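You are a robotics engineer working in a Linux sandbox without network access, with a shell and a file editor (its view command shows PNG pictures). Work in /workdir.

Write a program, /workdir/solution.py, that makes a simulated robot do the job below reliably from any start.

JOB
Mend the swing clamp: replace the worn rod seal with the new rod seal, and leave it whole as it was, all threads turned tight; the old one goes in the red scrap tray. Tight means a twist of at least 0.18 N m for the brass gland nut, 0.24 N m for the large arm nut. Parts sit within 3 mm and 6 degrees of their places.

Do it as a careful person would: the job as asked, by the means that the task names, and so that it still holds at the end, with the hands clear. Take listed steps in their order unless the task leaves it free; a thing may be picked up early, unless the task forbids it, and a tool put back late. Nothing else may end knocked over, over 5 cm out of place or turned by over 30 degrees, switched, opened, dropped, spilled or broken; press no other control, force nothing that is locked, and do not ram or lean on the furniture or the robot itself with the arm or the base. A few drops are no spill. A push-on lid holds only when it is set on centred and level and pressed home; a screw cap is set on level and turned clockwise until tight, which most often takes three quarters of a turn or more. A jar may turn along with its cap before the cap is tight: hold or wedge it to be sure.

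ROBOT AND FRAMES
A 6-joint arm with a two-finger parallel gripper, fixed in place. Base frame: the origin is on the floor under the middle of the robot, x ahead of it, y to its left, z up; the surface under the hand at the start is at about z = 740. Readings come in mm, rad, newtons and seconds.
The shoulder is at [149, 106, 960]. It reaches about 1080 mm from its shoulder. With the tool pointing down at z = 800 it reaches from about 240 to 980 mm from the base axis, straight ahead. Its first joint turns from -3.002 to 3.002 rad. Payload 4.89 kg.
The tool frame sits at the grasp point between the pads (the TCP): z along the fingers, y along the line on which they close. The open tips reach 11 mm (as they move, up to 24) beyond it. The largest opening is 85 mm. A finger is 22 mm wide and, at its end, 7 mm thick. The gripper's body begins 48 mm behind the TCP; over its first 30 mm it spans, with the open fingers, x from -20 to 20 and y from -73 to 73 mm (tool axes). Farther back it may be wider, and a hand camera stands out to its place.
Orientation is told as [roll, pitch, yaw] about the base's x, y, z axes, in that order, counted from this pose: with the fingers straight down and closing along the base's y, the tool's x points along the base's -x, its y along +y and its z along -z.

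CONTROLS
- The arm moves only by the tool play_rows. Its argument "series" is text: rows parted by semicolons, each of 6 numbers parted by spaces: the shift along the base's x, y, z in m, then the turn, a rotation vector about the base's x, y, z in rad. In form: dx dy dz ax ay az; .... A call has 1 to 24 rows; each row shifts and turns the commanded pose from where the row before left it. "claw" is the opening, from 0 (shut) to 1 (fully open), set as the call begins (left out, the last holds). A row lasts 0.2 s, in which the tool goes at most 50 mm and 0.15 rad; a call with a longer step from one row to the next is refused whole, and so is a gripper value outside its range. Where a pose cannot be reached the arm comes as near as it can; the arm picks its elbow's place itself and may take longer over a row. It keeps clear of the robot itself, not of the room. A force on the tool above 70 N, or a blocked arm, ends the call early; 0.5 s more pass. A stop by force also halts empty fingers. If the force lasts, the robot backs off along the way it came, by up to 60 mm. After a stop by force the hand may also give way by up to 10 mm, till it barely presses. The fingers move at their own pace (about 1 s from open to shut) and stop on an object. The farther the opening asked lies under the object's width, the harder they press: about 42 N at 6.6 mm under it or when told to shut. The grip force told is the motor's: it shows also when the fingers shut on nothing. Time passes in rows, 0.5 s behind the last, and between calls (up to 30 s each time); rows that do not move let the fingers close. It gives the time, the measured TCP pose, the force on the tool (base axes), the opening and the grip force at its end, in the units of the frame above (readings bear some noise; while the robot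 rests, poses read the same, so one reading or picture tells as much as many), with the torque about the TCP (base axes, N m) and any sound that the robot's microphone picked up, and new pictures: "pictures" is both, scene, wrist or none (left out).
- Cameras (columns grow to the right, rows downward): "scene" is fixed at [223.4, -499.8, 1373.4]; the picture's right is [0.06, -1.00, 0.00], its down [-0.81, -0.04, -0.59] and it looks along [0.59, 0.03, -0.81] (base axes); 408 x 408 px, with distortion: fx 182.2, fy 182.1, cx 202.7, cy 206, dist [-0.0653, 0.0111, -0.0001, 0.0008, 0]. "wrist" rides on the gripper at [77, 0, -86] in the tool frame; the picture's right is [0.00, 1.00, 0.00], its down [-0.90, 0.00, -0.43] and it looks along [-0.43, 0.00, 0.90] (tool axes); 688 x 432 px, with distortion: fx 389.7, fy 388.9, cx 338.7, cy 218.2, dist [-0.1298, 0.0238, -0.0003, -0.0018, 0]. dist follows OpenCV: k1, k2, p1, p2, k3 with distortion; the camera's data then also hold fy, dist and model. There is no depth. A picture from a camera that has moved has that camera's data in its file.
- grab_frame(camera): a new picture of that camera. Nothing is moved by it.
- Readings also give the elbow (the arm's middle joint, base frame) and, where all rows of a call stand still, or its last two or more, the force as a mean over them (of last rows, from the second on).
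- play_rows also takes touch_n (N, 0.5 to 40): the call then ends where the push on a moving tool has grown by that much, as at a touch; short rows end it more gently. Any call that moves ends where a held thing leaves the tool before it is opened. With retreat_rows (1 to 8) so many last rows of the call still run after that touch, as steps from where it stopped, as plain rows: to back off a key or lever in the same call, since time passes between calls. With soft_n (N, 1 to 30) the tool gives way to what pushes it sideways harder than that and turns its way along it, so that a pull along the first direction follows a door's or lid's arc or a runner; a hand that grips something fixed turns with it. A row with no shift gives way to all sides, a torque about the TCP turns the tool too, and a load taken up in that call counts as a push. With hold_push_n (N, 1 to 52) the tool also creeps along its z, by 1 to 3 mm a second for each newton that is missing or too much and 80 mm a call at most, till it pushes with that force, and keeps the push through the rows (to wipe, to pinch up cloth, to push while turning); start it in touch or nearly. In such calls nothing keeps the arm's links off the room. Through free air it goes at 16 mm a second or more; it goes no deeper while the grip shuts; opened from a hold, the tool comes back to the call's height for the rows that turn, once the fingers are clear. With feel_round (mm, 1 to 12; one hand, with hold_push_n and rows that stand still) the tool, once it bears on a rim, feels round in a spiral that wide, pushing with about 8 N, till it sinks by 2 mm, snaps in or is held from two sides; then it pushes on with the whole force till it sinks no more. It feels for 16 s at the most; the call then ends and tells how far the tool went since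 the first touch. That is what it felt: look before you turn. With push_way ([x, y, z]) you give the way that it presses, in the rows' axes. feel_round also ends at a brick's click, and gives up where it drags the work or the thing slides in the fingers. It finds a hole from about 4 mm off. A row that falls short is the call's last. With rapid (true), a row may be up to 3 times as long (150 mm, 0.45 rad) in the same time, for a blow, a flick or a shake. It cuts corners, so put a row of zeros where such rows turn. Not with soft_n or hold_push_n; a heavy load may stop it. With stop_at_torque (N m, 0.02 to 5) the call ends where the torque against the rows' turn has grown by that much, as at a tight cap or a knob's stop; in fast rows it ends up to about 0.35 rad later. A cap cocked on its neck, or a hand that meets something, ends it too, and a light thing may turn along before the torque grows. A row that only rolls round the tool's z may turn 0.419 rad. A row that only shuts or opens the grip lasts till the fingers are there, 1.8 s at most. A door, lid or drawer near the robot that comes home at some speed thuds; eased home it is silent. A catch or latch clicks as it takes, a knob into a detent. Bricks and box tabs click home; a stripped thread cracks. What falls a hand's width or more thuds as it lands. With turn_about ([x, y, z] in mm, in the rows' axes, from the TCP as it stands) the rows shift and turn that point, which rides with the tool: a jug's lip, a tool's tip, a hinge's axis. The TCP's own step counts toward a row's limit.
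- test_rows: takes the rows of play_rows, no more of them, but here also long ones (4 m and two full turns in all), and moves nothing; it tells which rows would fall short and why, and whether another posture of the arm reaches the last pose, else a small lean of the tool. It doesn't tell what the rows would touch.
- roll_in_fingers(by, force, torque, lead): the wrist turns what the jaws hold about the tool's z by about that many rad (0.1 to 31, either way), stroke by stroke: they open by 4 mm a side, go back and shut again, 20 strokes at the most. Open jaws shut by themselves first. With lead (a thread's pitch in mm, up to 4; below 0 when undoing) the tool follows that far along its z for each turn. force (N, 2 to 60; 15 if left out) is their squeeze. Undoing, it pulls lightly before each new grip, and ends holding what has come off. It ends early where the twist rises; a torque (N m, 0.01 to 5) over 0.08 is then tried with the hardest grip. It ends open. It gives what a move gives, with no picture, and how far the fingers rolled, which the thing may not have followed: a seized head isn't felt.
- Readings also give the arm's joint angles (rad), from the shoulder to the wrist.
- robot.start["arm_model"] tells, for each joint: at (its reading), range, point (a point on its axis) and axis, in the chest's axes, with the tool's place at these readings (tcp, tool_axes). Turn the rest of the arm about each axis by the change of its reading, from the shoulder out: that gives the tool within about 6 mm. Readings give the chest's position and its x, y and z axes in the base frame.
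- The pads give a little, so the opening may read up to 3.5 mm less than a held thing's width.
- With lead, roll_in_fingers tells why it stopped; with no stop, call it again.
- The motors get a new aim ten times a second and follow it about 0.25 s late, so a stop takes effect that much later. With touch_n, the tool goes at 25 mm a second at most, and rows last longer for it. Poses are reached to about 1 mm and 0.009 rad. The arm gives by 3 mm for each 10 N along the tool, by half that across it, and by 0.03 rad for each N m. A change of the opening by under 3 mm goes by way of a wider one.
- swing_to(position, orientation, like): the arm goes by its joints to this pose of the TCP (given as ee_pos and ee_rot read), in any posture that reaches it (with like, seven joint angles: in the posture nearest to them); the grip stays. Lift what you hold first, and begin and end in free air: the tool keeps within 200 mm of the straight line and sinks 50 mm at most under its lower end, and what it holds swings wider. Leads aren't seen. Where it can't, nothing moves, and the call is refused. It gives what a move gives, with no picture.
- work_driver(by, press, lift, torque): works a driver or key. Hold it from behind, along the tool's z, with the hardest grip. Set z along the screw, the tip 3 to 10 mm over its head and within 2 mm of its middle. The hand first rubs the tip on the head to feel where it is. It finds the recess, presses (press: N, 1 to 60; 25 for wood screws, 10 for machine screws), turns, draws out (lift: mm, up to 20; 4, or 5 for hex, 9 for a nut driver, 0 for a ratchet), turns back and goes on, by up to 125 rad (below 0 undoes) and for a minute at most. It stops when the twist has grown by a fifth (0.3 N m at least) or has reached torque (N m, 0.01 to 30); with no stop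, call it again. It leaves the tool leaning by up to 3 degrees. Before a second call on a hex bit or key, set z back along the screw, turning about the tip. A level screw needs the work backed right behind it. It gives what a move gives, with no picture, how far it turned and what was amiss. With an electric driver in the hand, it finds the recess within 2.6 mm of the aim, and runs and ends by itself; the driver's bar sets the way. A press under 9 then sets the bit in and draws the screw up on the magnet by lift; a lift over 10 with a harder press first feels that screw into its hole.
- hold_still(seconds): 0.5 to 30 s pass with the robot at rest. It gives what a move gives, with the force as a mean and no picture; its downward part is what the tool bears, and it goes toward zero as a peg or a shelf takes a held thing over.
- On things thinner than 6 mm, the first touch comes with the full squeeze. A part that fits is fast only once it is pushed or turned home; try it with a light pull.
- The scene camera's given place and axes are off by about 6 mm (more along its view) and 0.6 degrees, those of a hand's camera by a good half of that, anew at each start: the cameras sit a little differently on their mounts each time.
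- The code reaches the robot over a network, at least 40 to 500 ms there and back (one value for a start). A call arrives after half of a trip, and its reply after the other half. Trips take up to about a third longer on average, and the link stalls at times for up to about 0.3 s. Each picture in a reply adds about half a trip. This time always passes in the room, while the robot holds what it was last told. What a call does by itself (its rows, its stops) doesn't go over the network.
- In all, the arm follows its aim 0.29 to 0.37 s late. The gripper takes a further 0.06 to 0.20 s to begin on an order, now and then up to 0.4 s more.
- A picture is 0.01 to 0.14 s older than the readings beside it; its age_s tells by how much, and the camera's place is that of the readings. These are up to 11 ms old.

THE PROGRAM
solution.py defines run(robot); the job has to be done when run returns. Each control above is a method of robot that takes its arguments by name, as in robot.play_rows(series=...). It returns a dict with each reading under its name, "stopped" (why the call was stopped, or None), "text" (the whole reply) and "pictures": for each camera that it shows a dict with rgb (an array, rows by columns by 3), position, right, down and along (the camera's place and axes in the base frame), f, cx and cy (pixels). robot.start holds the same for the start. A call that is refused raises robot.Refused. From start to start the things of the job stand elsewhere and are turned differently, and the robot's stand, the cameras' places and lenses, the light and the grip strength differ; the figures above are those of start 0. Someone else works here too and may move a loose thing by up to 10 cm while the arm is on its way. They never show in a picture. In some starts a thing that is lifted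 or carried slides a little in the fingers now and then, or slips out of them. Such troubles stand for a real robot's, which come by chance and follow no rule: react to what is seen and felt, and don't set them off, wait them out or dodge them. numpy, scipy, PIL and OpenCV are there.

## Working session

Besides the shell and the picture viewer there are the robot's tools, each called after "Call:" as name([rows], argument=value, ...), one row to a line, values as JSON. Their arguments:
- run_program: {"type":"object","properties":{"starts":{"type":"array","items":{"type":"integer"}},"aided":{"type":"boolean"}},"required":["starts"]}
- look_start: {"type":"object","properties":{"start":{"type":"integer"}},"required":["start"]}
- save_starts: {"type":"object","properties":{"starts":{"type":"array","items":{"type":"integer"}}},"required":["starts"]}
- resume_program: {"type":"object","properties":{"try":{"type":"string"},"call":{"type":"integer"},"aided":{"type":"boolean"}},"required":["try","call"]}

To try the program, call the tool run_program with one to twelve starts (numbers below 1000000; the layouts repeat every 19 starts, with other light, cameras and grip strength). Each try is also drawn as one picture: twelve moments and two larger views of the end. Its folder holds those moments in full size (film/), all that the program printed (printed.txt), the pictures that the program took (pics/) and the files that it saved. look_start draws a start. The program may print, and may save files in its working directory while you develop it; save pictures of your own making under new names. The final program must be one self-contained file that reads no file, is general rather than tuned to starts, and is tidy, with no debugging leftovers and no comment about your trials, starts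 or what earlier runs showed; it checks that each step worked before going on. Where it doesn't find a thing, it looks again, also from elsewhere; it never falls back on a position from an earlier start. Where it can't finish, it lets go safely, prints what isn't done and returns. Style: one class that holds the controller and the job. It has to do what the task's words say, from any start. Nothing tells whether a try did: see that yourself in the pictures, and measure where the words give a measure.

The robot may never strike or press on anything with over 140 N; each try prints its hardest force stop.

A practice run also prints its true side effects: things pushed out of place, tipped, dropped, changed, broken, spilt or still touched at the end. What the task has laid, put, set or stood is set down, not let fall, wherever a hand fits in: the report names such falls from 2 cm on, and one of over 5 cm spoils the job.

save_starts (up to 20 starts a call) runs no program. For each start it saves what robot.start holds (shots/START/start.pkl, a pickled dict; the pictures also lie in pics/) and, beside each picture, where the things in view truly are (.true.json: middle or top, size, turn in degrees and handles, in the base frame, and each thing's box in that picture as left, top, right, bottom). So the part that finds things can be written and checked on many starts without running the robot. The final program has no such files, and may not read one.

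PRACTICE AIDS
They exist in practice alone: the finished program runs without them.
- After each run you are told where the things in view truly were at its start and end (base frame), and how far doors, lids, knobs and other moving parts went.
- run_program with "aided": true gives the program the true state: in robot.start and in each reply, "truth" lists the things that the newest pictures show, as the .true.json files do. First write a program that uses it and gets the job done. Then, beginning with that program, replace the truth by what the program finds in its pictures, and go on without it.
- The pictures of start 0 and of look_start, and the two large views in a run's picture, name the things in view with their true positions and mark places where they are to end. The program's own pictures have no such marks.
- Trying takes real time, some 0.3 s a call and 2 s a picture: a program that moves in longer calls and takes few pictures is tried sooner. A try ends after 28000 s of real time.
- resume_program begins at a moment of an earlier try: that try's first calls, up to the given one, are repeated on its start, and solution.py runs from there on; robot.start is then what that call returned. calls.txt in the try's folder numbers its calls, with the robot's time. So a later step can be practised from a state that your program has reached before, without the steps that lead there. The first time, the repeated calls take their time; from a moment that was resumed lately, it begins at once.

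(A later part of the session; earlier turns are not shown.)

```bash
cd /workdir/runs/046_start154 && grep -v share log.txt | awk '$1>980' | cut -c1-200 | awk '!/fit v/ || /q0\.[6-9]/ || /q1/ || /height_on_seat/' | head -150
```

```text
  1049 PRINT The brass gland nut is tightened to 0.26 N m.
  1052   fit v37 height_on_seat GLAND_NUT q0.91 [ 889.71 -224.22  823.68] [ 0.   -0.    0.03] brass gla err [-0.29 -0.22 -0.32] yaw -139.0 tilt 0
  1052 STEP install brass gland nut calls 389
  1058   fit v38 match_lying GLAND_NUT q0.92 [792.93 -42.52 739.58] [ 0. -0.  0.] brass gla err [-0.07 -0.52 -0.42] yaw 42.0 tilt 0
  1064   fit v39 match_lying GLAND_NUT q0.78 [793.38 -42.32 739.61] [ 0. -0. 90.] brass gla err [ 0.38 -0.32 -0.39] yaw 42.0 tilt 0
  1073 PRINT Setback: the brass gland nut slipped out of the fingers.
  1073 RECOVER
  1078   fit v40 match_lying GLAND_NUT q0.60 [782.96 -63.38 739.43] [ 0. -0.  0.] brass gla err [-1.04 -1.38 -2.57] yaw -21.0 tilt 90
  1078   fit v40 match_lying GLAND_NUT q0.66 [791.07 -68.04 746.85] [  0.    57.87 153.58] brass gla err [ 0.24 -2.65  0.64] yaw -21.0 tilt 90
  1078   fit v40 match_lying GLAND_NUT q0.65 [789.59 -58.16 746.95] [   0.     57.87 -177.53] brass gla err [-2.03  3.52  0.74] yaw -21.0 tilt 90
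  1078   fit v40 match_lying GLAND_NUT q0.62 [790.31 -58.9  746.74] [   0.     57.87 -151.68] brass gla err [-0.4  -0.51  0.53] yaw -21.0 tilt 90
  1078   fit v40 match_lying GLAND_NUT q0.61 [787.74 -55.34 746.89] [   0.     57.87 -122.97] brass gla err [-0.41  0.27  0.68] yaw -21.0 tilt 90
  1078   fit v40 match_lying GLAND_NUT q0.61 [777.61 -55.49 746.7 ] [  0.    57.87 -60.26] brass gla err [-2.61 -0.11  0.49] yaw -21.0 tilt 90
  1078   fit v40 match_lying GLAND_NUT q0.66 [772.28 -61.08 751.54] [  0.    90.   -16.82] brass gla err [-3.11 -1.68  0.54] yaw -21.0 tilt 90
  1078   fit v40 match_lying GLAND_NUT q0.60 [773.74 -69.17 751.38] [ 0.   90.   48.38] brass gla err [-4.29 -0.44  0.38] yaw -21.0 tilt 90
  1078   fit v40 match_lying GLAND_NUT q0.82 [777.19 -69.36 751.21] [ 0.   90.   67.46] brass gla err [-3.36  0.96  0.21] yaw -21.0 tilt 90
  1078   fit v40 match_lying GLAND_NUT q0.82 [777.54 -69.47 751.19] [ 0.  90.  70.2] brass gla err [-3.42  1.    0.19] yaw -21.0 tilt 90
  1078   fit v40 match_lying GLAND_NUT q0.68 [791.53 -62.13 751.44] [  0.    90.   161.53] brass gla err [-1.01  2.72  0.44] yaw -21.0 tilt 90
  1078   fit v40 match_lying GLAND_NUT q0.63 [791.63 -61.73 751.48] [  0.    90.   162.98] brass gla err [-0.97  2.91  0.48] yaw -21.0 tilt 90
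  1078   fit v40 match_lying GLAND_NUT q0.94 [786.63 -53.7  751.46] [   0.     90.   -111.38] brass gla err [-0.65 -0.08  0.46] yaw -21.0 tilt 90
  1078   fit v40 match_lying GLAND_NUT q0.95 [786.47 -53.65 751.48] [   0.     90.   -110.72] brass gla err [-0.71 -0.07  0.48] yaw -21.0 tilt 90
  1078   fit v40 match_lying GLAND_NUT q0.67 [772.47 -60.32 751.33] [  0.    90.   -21.84] brass gla err [-3.17 -1.67  0.33] yaw -21.0 tilt 90
  1078   fit v40 match_lying GLAND_NUT q0.70 [780.01 -63.28 757.81] [180.   0. 180.] brass gla err [-3.99 -1.28 -2.19] yaw -21.0 tilt 90
  1096   fit v41 match_lying SEAL q0.78 [915.29 -31.75 739.59] [ 0. -0.  0.] worn rod  err [ 3.29  0.25 -4.41] yaw -90.0 tilt 0
  1096   fit v41 match_lying ARM_NUT q0.92 [ 805.01 -125.51  739.58] [ 0. -0.  0.] large arm err [ 0.01  0.49 -0.42] yaw 157.0 tilt 0
  1096   fit v43 match_lying GLAND_NUT q0.62 [792.03 -62.29 745.27] [   0.     57.87 -177.81] brass gla err [ 0.41 -0.58 -0.94] yaw -21.0 tilt 90
  1096   fit v43 match_lying GLAND_NUT q0.63 [771.76 -61.04 752.34] [  0.    90.   -12.92] brass gla err [-3.47 -1.05  1.34] yaw -21.0 tilt 90
  1096   fit v43 match_lying GLAND_NUT q0.62 [776.19 -69.37 750.31] [ 0.   90.   65.46] brass gla err [-4.07  0.81 -0.69] yaw -21.0 tilt 90
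  1096   fit v43 match_lying GLAND_NUT q0.64 [791.21 -60.84 751.04] [  0.    90.   174.43] brass gla err [-1.75  2.04  0.04] yaw -21.0 tilt 90
  1096   fit v43 match_lying GLAND_NUT q0.80 [786.65 -53.78 751.1 ] [   0.     90.   -110.87] brass gla err [-0.56 -0.19  0.1 ] yaw -21.0 tilt 90
  1096   fit v43 match_lying GLAND_NUT q0.80 [786.29 -53.61 751.01] [   0.     90.   -109.33] brass gla err [-0.69 -0.1   0.01] yaw -21.0 tilt 90
  1096   fit v43 match_lying GLAND_NUT q0.61 [776.04 -54.84 751.24] [  0.    90.   -54.36] brass gla err [-2.72 -0.15  0.24] yaw -21.0 tilt 90
  1109   fit v44 match_lying GLAND_NUT q0.86 [786.4 -54.  751.2] [   0.     90.   -110.71] brass gla err [-0.78 -0.42  0.2 ] yaw -21.0 tilt 90
  1125   fit v45 measure_hold GLAND_NUT q0.97 [ 734.57 -209.33  916.69] [ -0.04  12.27 -90.02] brass gla err [ 0.58 -0.24  0.48] yaw 67.0 tilt 13
  1125   fit v45 measure_hold GLAND_NUT q0.95 [ 734.57 -209.48  915.43] [ -0.04  12.39 -90.02] brass gla err [ 0.58 -0.41 -0.78] yaw 67.0 tilt 13
  1125   fit v45 measure_hold GLAND_NUT q0.97 [ 734.57 -209.33  916.69] [ -0.04  12.27 -90.02] brass gla err [ 0.58 -0.24  0.48] yaw 67.0 tilt 13
  1125   slid brass gland nut True [-0.09 -0.03 -0.02 -0.    0.34 -0.  ]
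  1133 PRINT Setback: the brass gland nut slipped out of the fingers.
  1133 RECOVER
  1148   fit v46 match_lying GLAND_NUT q0.98 [ 685.21 -185.93  740.32] [ 0. -0.  0.] brass gla err [0.21 0.07 0.32] yaw 166.0 tilt 180
  1148   fit v46 match_lying GLAND_NUT q0.71 [ 676.66 -185.76  746.65] [ 0.   57.87 -4.87] brass gla err [-0.74 -0.4   2.44] yaw 166.0 tilt 180
  1148   fit v46 match_lying GLAND_NUT q0.74 [ 677.31 -190.4   746.48] [ 0.   57.87 29.97] brass gla err [-1.08 -0.59  2.27] yaw 166.0 tilt 180
  1148   fit v46 match_lying GLAND_NUT q0.69 [ 680.01 -193.3   746.49] [ 0.   57.87 54.91] brass gla err [-0.6  -1.07  2.28] yaw 166.0 tilt 180
  1148   fit v46 match_lying GLAND_NUT q0.64 [ 687.18 -195.66  746.76] [  0.    57.87 103.  ] brass gla err [ 0.46 -2.24  2.54] yaw 166.0 tilt 180
  1148   fit v46 match_lying GLAND_NUT q0.66 [ 694.27 -188.28  746.5 ] [  0.    57.87 165.89] brass gla err [ 1.87 -0.43  2.28] yaw 166.0 tilt 180
  1148   fit v46 match_lying GLAND_NUT q0.64 [ 698.62 -182.62  746.85] [   0.     57.87 -166.81] brass gla err [6.2  1.64 2.63] yaw 166.0 tilt 180
  1148   fit v46 match_lying GLAND_NUT q0.71 [ 695.32 -176.25  746.6 ] [   0.     57.87 -137.31] brass gla err [4.72 4.59 2.39] yaw 166.0 tilt 180
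  1148   fit v46 match_lying GLAND_NUT q0.61 [ 675.69 -176.64  746.93] [  0.    57.87 -42.54] brass gla err [-3.69  4.21  2.72] yaw 166.0 tilt 180
  1148   fit v46 match_lying GLAND_NUT q0.64 [ 673.85 -185.58  751.48] [ 0.   90.   -0.82] brass gla err [-2.15  0.29  2.48] yaw 166.0 tilt 180
  1148   fit v46 match_lying GLAND_NUT q0.65 [ 675.8  -192.87  751.12] [ 0.   90.   37.09] brass gla err [-2.02 -1.44  2.12] yaw 166.0 tilt 180
  1148   fit v46 match_lying GLAND_NUT q0.61 [ 685.97 -189.79  751.29] [  0.    90.   107.42] brass gla err [-1.73  4.8   2.29] yaw 166.0 tilt 180
  1148   fit v46 match_lying GLAND_NUT q0.66 [ 683.11 -171.72  751.21] [  0.    90.   -80.05] brass gla err [-0.33  5.41  2.21] yaw 166.0 tilt 180
  1148   fit v46 match_lying GLAND_NUT q0.65 [ 681.77 -172.1   751.27] [  0.    90.   -68.86] brass gla err [0.02 5.5  2.27] yaw 166.0 tilt 180
  1148   fit v46 match_lying GLAND_NUT q0.70 [ 674.59 -181.6   751.26] [  0.   90.  -24.3] brass gla err [-2.21  0.7   2.26] yaw 166.0 tilt 180
  1148   fit v46 match_lying GLAND_NUT q0.80 [ 684.97 -186.27  758.12] [180.   0. 180.] brass gla err [-0.03 -0.27  0.12] yaw 166.0 tilt 180
  1148   fit v46 match_lying GLAND_NUT q0.67 [616.7  -59.07 747.02] [ 0.   57.87 -8.3 ] brass gla err [-60.76 125.83   2.81] yaw 166.0 tilt 180
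  1148   fit v46 match_lying GLAND_NUT q0.90 [628.77 -71.04 746.69] [ 0.   57.87 89.96] brass gla err [-56.23 122.58   2.47] yaw 166.0 tilt 180
  1148   fit v46 match_lying GLAND_NUT q0.62 [629.78 -74.28 746.91] [  0.    57.87 119.9 ] brass gla err [-59.01 118.33   2.69] yaw 166.0 tilt 180
  1148   fit v46 match_lying GLAND_NUT q0.66 [628.64 -56.23 746.92] [  0.    57.87 -85.06] brass gla err [-55.7  122.18   2.71] yaw 166.0 tilt 180
  1148   fit v46 match_lying GLAND_NUT q0.61 [622.79 -60.42 746.95] [  0.    57.87 -60.19] brass gla err [-58.42 118.96   2.73] yaw 166.0 tilt 180
  1148   fit v46 match_lying GLAND_NUT q0.63 [620.09 -55.   747.05] [  0.    57.87 -35.33] brass gla err [-58.69 126.59   2.84] yaw 166.0 tilt 180
  1148   fit v46 match_lying GLAND_NUT q0.88 [618.9  -60.43 751.41] [ 0.   90.    0.28] brass gla err [-57.1  125.62   2.41] yaw 166.0 tilt 180
  1148   fit v46 match_lying GLAND_NUT q0.72 [618.58 -62.51 751.43] [ 0.   90.   12.58] brass gla err [-57.63 125.45   2.43] yaw 166.0 tilt 180
  1148   fit v46 match_lying GLAND_NUT q0.65 [630.03 -79.59 751.35] [ 0.   90.   98.17] brass gla err [-56.24 115.32   2.35] yaw 166.0 tilt 180
  1148   fit v46 match_lying GLAND_NUT q0.68 [630.58 -69.28 751.44] [  0.    90.   122.76] brass gla err [-59.29 124.29   2.44] yaw 166.0 tilt 180
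  1148   fit v46 match_lying GLAND_NUT q0.69 [637.02 -70.03 751.42] [  0.    90.   137.42] brass gla err [-54.61 122.06   2.42] yaw 166.0 tilt 180
  1148   fit v46 match_lying GLAND_NUT q0.70 [640.5  -64.06 751.45] [  0.    90.   174.57] brass gla err [-53.46 122.79   2.45] yaw 166.0 tilt 180
  1148   fit v46 match_lying GLAND_NUT q0.64 [637.57 -55.87 751.4 ] [   0.     90.   -158.02] brass gla err [-55.78 126.76   2.4 ] yaw 166.0 tilt 180
  1148   fit v46 match_lying GLAND_NUT q0.65 [631.56 -60.4  751.42] [   0.     90.   -112.77] brass gla err [-56.92 117.3    2.42] yaw 166.0 tilt 180
  1148   fit v46 match_lying GLAND_NUT q0.86 [628.85 -63.68 751.23] [  0.    90.   -88.27] brass gla err [-55.88 113.33   2.23] yaw 166.0 tilt 180
  1148   fit v46 match_lying GLAND_NUT q0.66 [626.34 -50.73 751.47] [  0.    90.   -78.25] brass gla err [-56.83 126.46   2.47] yaw 166.0 tilt 180
  1148   fit v46 match_lying GLAND_NUT q0.64 [621.9  -67.78 751.43] [  0.    90.   -13.24] brass gla err [-54.33 116.16   2.43] yaw 166.0 tilt 180
  1148   fit v46 match_lying GLAND_NUT q0.63 [630.34 -72.4  757.58] [180.   0. 180.] brass gla err [-54.66 113.6   -0.42] yaw 166.0 tilt 180
  1148   fit v46 match_lying GLAND_NUT q0.70 [ 628.11 -114.06  746.97] [ 0.   57.87 82.31] brass gla err [-55.87  79.49   2.76] yaw 166.0 tilt 180
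  1148   fit v46 match_lying GLAND_NUT q0.72 [628.18 -97.08 746.85] [  0.    57.87 -82.16] brass gla err [-55.78  81.37   2.64] yaw 166.0 tilt 180
  1148   fit v46 match_lying GLAND_NUT q0.82 [618.96 -98.95 751.27] [ 0.   90.    0.36] brass gla err [-57.04  87.1    2.27] yaw 166.0 tilt 180
  1148   fit v46 match_lying GLAND_NUT q0.62 [ 620.07 -106.88  751.37] [ 0.   90.   17.93] brass gla err [-56.37  81.89   2.37] yaw 166.0 tilt 180
  1148   fit v46 match_lying GLAND_NUT q0.60 [ 628.33 -115.08  751.36] [ 0.   90.   83.17] brass gla err [-55.6   79.86   2.36] yaw 166.0 tilt 180
  1148   fit v46 match_lying GLAND_NUT q0.66 [ 630.79 -116.09  751.28] [  0.   90.  103.4] brass gla err [-56.29  78.67   2.28] yaw 166.0 tilt 180
  1148   fit v46 match_lying GLAND_NUT q0.98 [ 634.03 -105.21  751.38] [   0.     90.   -179.77] brass gla err [-59.97  80.75   2.38] yaw 166.0 tilt 180
  1148   fit v46 match_lying GLAND_NUT q0.72 [640.6  -99.98 751.38] [   0.     90.   -171.23] brass gla err [-53.29  84.65   2.38] yaw 166.0 tilt 180
  1148   fit v46 match_lying GLAND_NUT q0.71 [625.18 -96.48 751.34] [  0.    90.   -74.45] brass gla err [-57.41  80.85   2.34] yaw 166.0 tilt 180
  1148   fit v46 match_lying GLAND_NUT q0.65 [622.09 -97.12 751.47] [  0.    90.   -14.17] brass gla err [-54.19  86.68   2.47] yaw 166.0 tilt 180
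  1148   fit v46 match_lying GLAND_NUT q0.63 [ 630.16 -102.63  757.57] [180.   0. 180.] brass gla err [-54.84  83.37  -0.43] yaw 166.0 tilt 180
  1169   fit v49 match_lying GLAND_NUT q0.64 [ 685.04 -185.79  739.11] [ 0. -0.  0.] brass gla err [ 0.04  0.21 -0.89] yaw 166.0 tilt 180
  1169   fit v49 match_lying GLAND_NUT q0.68 [ 673.43 -183.92  748.67] [ 0.   90.   -7.79] brass gla err [-2.65  0.86 -0.33] yaw 166.0 tilt 180
  1169   fit v49 match_lying GLAND_NUT q0.67 [ 673.49 -183.66  748.89] [  0.    90.   -10.37] brass gla err [-2.66  0.72 -0.11] yaw 166.0 tilt 180
  1169   fit v49 match_lying GLAND_NUT q0.84 [ 685.13 -185.62  757.32] [180.   0. 180.] brass gla err [ 0.13  0.38 -0.68] yaw 166.0 tilt 180
  1183   fit v50 match_lying GLAND_NUT q0.62 [ 685.72 -186.34  756.97] [180.   0. 105.] brass gla err [ 0.72 -0.34 -1.03] yaw 166.0 tilt 180
  1196 PRINT Setback: the brass gland nut slipped out of the fingers.
  1196 RECOVER
  1205   fit v51 match_lying GLAND_NUT q0.68 [ 784.3  -145.18  739.66] [ 0. -0.  0.] brass gla err [ 0.3  -1.18 -2.34] yaw 45.0 tilt 90
  1205   fit v51 match_lying GLAND_NUT q0.62 [ 780.58 -142.24  746.94] [ 0.   57.87 31.27] brass gla err [3.1  5.71 0.73] yaw 45.0 tilt 90
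  1205   fit v51 match_lying GLAND_NUT q0.78 [ 781.57 -147.77  746.68] [ 0.   57.87 50.86] brass gla err [2.38 2.14 0.47] yaw 45.0 tilt 90
  1205   fit v51 match_lying GLAND_NUT q0.68 [ 785.49 -153.31  746.72] [  0.    57.87 104.88] brass gla err [-0.47 -1.95  0.51] yaw 45.0 tilt 90
  1205   fit v51 match_lying GLAND_NUT q0.71 [ 788.71 -152.98  746.68] [  0.    57.87 126.64] brass gla err [ 0.16 -2.87  0.47] yaw 45.0 tilt 90
  1205   fit v51 match_lying GLAND_NUT q0.67 [ 789.7  -151.73  746.66] [  0.    57.87 132.2 ] brass gla err [ 0.58 -2.09  0.45] yaw 45.0 tilt 90
  1205   fit v51 match_lying GLAND_NUT q0.67 [ 792.41 -145.86  746.83] [  0.    57.87 172.38] brass gla err [ 0.86 -0.85  0.62] yaw 45.0 tilt 90
  1205   fit v51 match_lying GLAND_NUT q0.77 [ 790.73 -138.92  746.64] [   0.     57.87 -141.93] brass gla err [0.74 0.38 0.43] yaw 45.0 tilt 90
  1205   fit v51 match_lying GLAND_NUT q0.74 [ 789.15 -137.33  746.68] [   0.     57.87 -128.45] brass gla err [0.41 0.7  0.47] yaw 45.0 tilt 90
  1205   fit v51 match_lying GLAND_NUT q0.72 [ 785.58 -136.5   746.65] [   0.     57.87 -106.61] brass gla err [-0.6   0.2   0.43] yaw 45.0 tilt 90
  1205   fit v51 match_lying GLAND_NUT q0.76 [ 780.17 -137.31  747.05] [  0.    57.87 -65.83] brass gla err [-0.71 -0.27  0.83] yaw 45.0 tilt 90
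  1205   fit v51 match_lying GLAND_NUT q0.62 [ 780.4  -142.5   751.38] [ 0.   90.   -7.25] brass gla err [5.33 0.36 0.38] yaw 45.0 tilt 90
  1205   fit v51 match_lying GLAND_NUT q0.79 [ 776.32 -152.36  751.33] [ 0.   90.   46.08] brass gla err [-1.44 -1.88  0.33] yaw 45.0 tilt 90
  1205   fit v51 match_lying GLAND_NUT q0.77 [ 776.52 -152.43  751.36] [ 0.   90.   47.44] brass gla err [-1.4  -1.8   0.36] yaw 45.0 tilt 90
  1205   fit v51 match_lying GLAND_NUT q0.62 [ 786.53 -155.57  751.2 ] [  0.    90.   106.17] brass gla err [ 0.03 -2.93  0.2 ] yaw 45.0 tilt 90
  1205   fit v51 match_lying GLAND_NUT q0.69 [ 793.49 -153.38  751.41] [  0.    90.   137.64] brass gla err [ 2.84 -3.32  0.41] yaw 45.0 tilt 90
  1205   fit v51 match_lying GLAND_NUT q0.67 [ 793.37 -152.22  751.41] [  0.    90.   142.23] brass gla err [ 2.26 -2.71  0.41] yaw 45.0 tilt 90
  1205   fit v51 match_lying GLAND_NUT q0.68 [ 793.77 -144.89  751.15] [  0.    90.   176.26] brass gla err [ 0.79 -0.3   0.15] yaw 45.0 tilt 90
  1205   fit v51 match_lying GLAND_NUT q0.73 [ 794.76 -142.3   751.18] [   0.     90.   -165.71] brass gla err [ 2.03 -0.52  0.18] yaw 45.0 tilt 90
  1205   fit v51 match_lying GLAND_NUT q0.61 [ 791.01 -134.72  751.39] [   0.     90.   -125.36] brass gla err [1.81 1.94 0.39] yaw 45.0 tilt 90
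  1205   fit v51 match_lying GLAND_NUT q0.76 [ 781.73 -134.25  751.17] [  0.    90.   -80.54] brass gla err [-0.79  0.87  0.17] yaw 45.0 tilt 90
  1205   fit v51 match_lying GLAND_NUT q0.80 [ 776.52 -137.75  751.46] [  0.    90.   -44.02] brass gla err [-1.01 -0.    0.46] yaw 45.0 tilt 90
  1205   fit v51 match_lying GLAND_NUT q0.82 [ 776.68 -137.66  751.45] [  0.    90.   -44.62] brass gla err [-0.92  0.02  0.45] yaw 45.0 tilt 90
  1205   fit v51 match_lying GLAND_NUT q0.68 [ 787.28 -144.21  757.37] [180.   0. 180.] brass gla err [ 3.28 -0.21 -2.63] yaw 45.0 tilt 90
  1205   fit v51 match_lying GLAND_NUT q0.61 [592.11 -73.86 746.75] [  0.    57.87 -76.23] brass gla err [-190.08   62.74    0.54] yaw 45.0 tilt 90
  1205   fit v51 match_lying GLAND_NUT q0.83 [593.64 -82.12 750.68] [ 0.   90.   -0.09] brass gla err [-181.36   61.86   -0.32] yaw 45.0 tilt 90
  1205   fit v51 match_lying GLAND_NUT q0.66 [602.86 -91.86 751.61] [ 0.   90.   90.06] brass gla err [-181.15   61.14    0.61] yaw 45.0 tilt 90
  1205   fit v51 match_lying GLAND_NUT q0.78 [611.6  -82.23 750.96] [   0.     90.   -179.82] brass gla err [-181.4    61.74   -0.04] yaw 45.0 tilt 90
  1205   fit v51 match_lying GLAND_NUT q0.60 [586.06 -68.05 751.26] [  0.    90.   -45.87] brass gla err [-191.67   69.49    0.26] yaw 45.0 tilt 90
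  1205   fit v51 match_lying GLAND_NUT q0.62 [602.91 -81.6  757.84] [180.   0. 180.] brass gla err [-181.09   62.4    -2.16] yaw 45.0 tilt 90
  1205   fit v51 match_lying GLAND_NUT q0.61 [589.71 -27.94 739.73] [ 0. -0.  0.] brass gla err [-194.29  116.06   -2.27] yaw 45.0 tilt 90
  1205   fit v51 match_lying GLAND_NUT q0.84 [589.63 -36.99 746.38] [ 0.   57.87 89.37] brass gla err [-194.29  114.63    0.16] yaw 45.0 tilt 90
  1205   fit v51 match_lying GLAND_NUT q0.62 [598.8  -27.16 746.86] [   0.     57.87 -138.63] brass gla err [-190.92  111.8     0.65] yaw 45.0 tilt 90
  1205   fit v51 match_lying GLAND_NUT q0.68 [598.3  -26.33 747.08] [   0.     57.87 -133.25] brass gla err [-190.92  112.11    0.87] yaw 45.0 tilt 90
  1205   fit v51 match_lying GLAND_NUT q0.63 [589.9  -15.45 746.97] [  0.    57.87 -90.56] brass gla err [-194.17  120.93    0.76] yaw 45.0 tilt 90
  1205   fit v51 match_lying GLAND_NUT q0.70 [586.96 -16.97 746.93] [  0.    57.87 -43.35] brass gla err [-191.5   121.79    0.72] yaw 45.0 tilt 90
  1205   fit v51 match_lying GLAND_NUT q0.78 [586.11 -26.61 751.44] [ 0.   90.   -0.02] brass gla err [-188.89  117.38    0.44] yaw 45.0 tilt 90
  1205   fit v51 match_lying GLAND_NUT q0.60 [589.85 -30.   751.28] [ 0.   90.   90.49] brass gla err [-194.23  123.      0.28] yaw 45.0 tilt 90
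  1205   fit v51 match_lying GLAND_NUT q0.61 [595.54 -35.46 751.29] [  0.    90.   124.46] brass gla err [-193.56  115.96    0.29] yaw 45.0 tilt 90
  1205   fit v51 match_lying GLAND_NUT q0.69 [590.33 -16.77 751.54] [  0.   90.  -93.6] brass gla err [-194.24  118.25    0.54] yaw 45.0 tilt 90
  1205   fit v51 match_lying GLAND_NUT q0.60 [596.31 -22.38 751.28] [  0.   90.  -51.2] brass gla err [-182.05  114.6     0.28] yaw 45.0 tilt 90
  1205   fit v51 match_lying GLAND_NUT q0.60 [583.34 -25.59 751.38] [  0.    90.   -37.58] brass gla err [-193.52  112.92    0.38] yaw 45.0 tilt 90
  1227   fit v52 match_lying ARM_NUT q0.79 [ 805.17 -125.65  739.59] [ 0. -0.  0.] large arm err [-0.83 -0.65 -0.41] yaw 157.0 tilt 0
  1227   fit v54 match_lying GLAND_NUT q0.69 [ 784.34 -144.19  739.76] [ 0. -0.  0.] brass gla err [ 0.34 -0.19 -2.24] yaw 45.0 tilt 90
  1227   fit v54 match_lying GLAND_NUT q0.61 [ 780.16 -140.34  746.68] [ 0.   57.87 18.3 ] brass gla err [3.4  6.05 0.47] yaw 45.0 tilt 90
  1227   fit v54 match_lying GLAND_NUT q0.62 [ 780.11 -140.79  746.76] [ 0.   57.87 21.43] brass gla err [3.21 5.99 0.55] yaw 45.0 tilt 90
  1227   fit v54 match_lying GLAND_NUT q0.60 [ 790.26 -150.67  745.96] [  0.    57.87 133.46] brass gla err [ 1.02 -1.14 -0.26] yaw 45.0 tilt 90
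  1227   fit v54 match_lying GLAND_NUT q0.62 [ 791.54 -140.67  745.55] [   0.     57.87 -153.62] brass gla err [ 0.71 -0.05 -0.66] yaw 45.0 tilt 90
  1227   fit v54 match_lying GLAND_NUT q0.63 [ 788.47 -137.2   745.49] [   0.     57.87 -122.29] brass gla err [ 0.39  0.35 -0.72] yaw 45.0 tilt 90
  1227   fit v54 match_lying GLAND_NUT q0.60 [ 782.15 -137.17  746.78] [  0.    57.87 -74.09] brass gla err [ 0.24 -0.5   0.57] yaw 45.0 tilt 90
  1227   fit v54 match_lying GLAND_NUT q0.61 [ 772.9  -146.05  751.69] [ 0.   90.    6.72] brass gla err [-2.17 -1.    0.69] yaw 45.0 tilt 90
  1227   fit v54 match_lying GLAND_NUT q0.69 [ 776.15 -151.93  750.76] [ 0.   90.   41.92] brass gla err [-1.16 -1.91 -0.24] yaw 45.0 tilt 90
  1227   fit v54 match_lying GLAND_NUT q0.68 [ 776.34 -152.04  750.59] [ 0.   90.   42.72] brass gla err [-1.05 -1.93 -0.41] yaw 45.0 tilt 90
  1227   fit v54 match_lying GLAND_NUT q0.65 [ 793.15 -153.55  750.92] [  0.    90.   134.85] brass gla err [ 2.8  -3.17 -0.08] yaw 45.0 tilt 90
  1227   fit v54 match_lying GLAND_NUT q0.65 [ 793.05 -153.64  750.9 ] [  0.    90.   134.17] brass gla err [ 2.78 -3.19 -0.1 ] yaw 45.0 tilt 90
  1227   fit v54 match_lying GLAND_NUT q0.65 [ 792.49 -140.6   752.44] [   0.     90.   -156.19] brass gla err [ 0.26 -0.23  1.44] yaw 45.0 tilt 90
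  1227   fit v54 match_lying GLAND_NUT q0.62 [ 784.87 -133.54  751.03] [  0.    90.   -91.49] brass gla err [0.63 1.46 0.03] yaw 45.0 tilt 90
  1227   fit v54 match_lying GLAND_NUT q0.76 [ 777.25 -137.37  751.08] [  0.    90.   -45.77] brass gla err [-0.47  0.18  0.08] yaw 45.0 tilt 90
  1227   fit v54 match_lying GLAND_NUT q0.76 [ 777.03 -137.49  751.03] [  0.    90.   -44.65] brass gla err [-0.56  0.19  0.03] yaw 45.0 tilt 90
```

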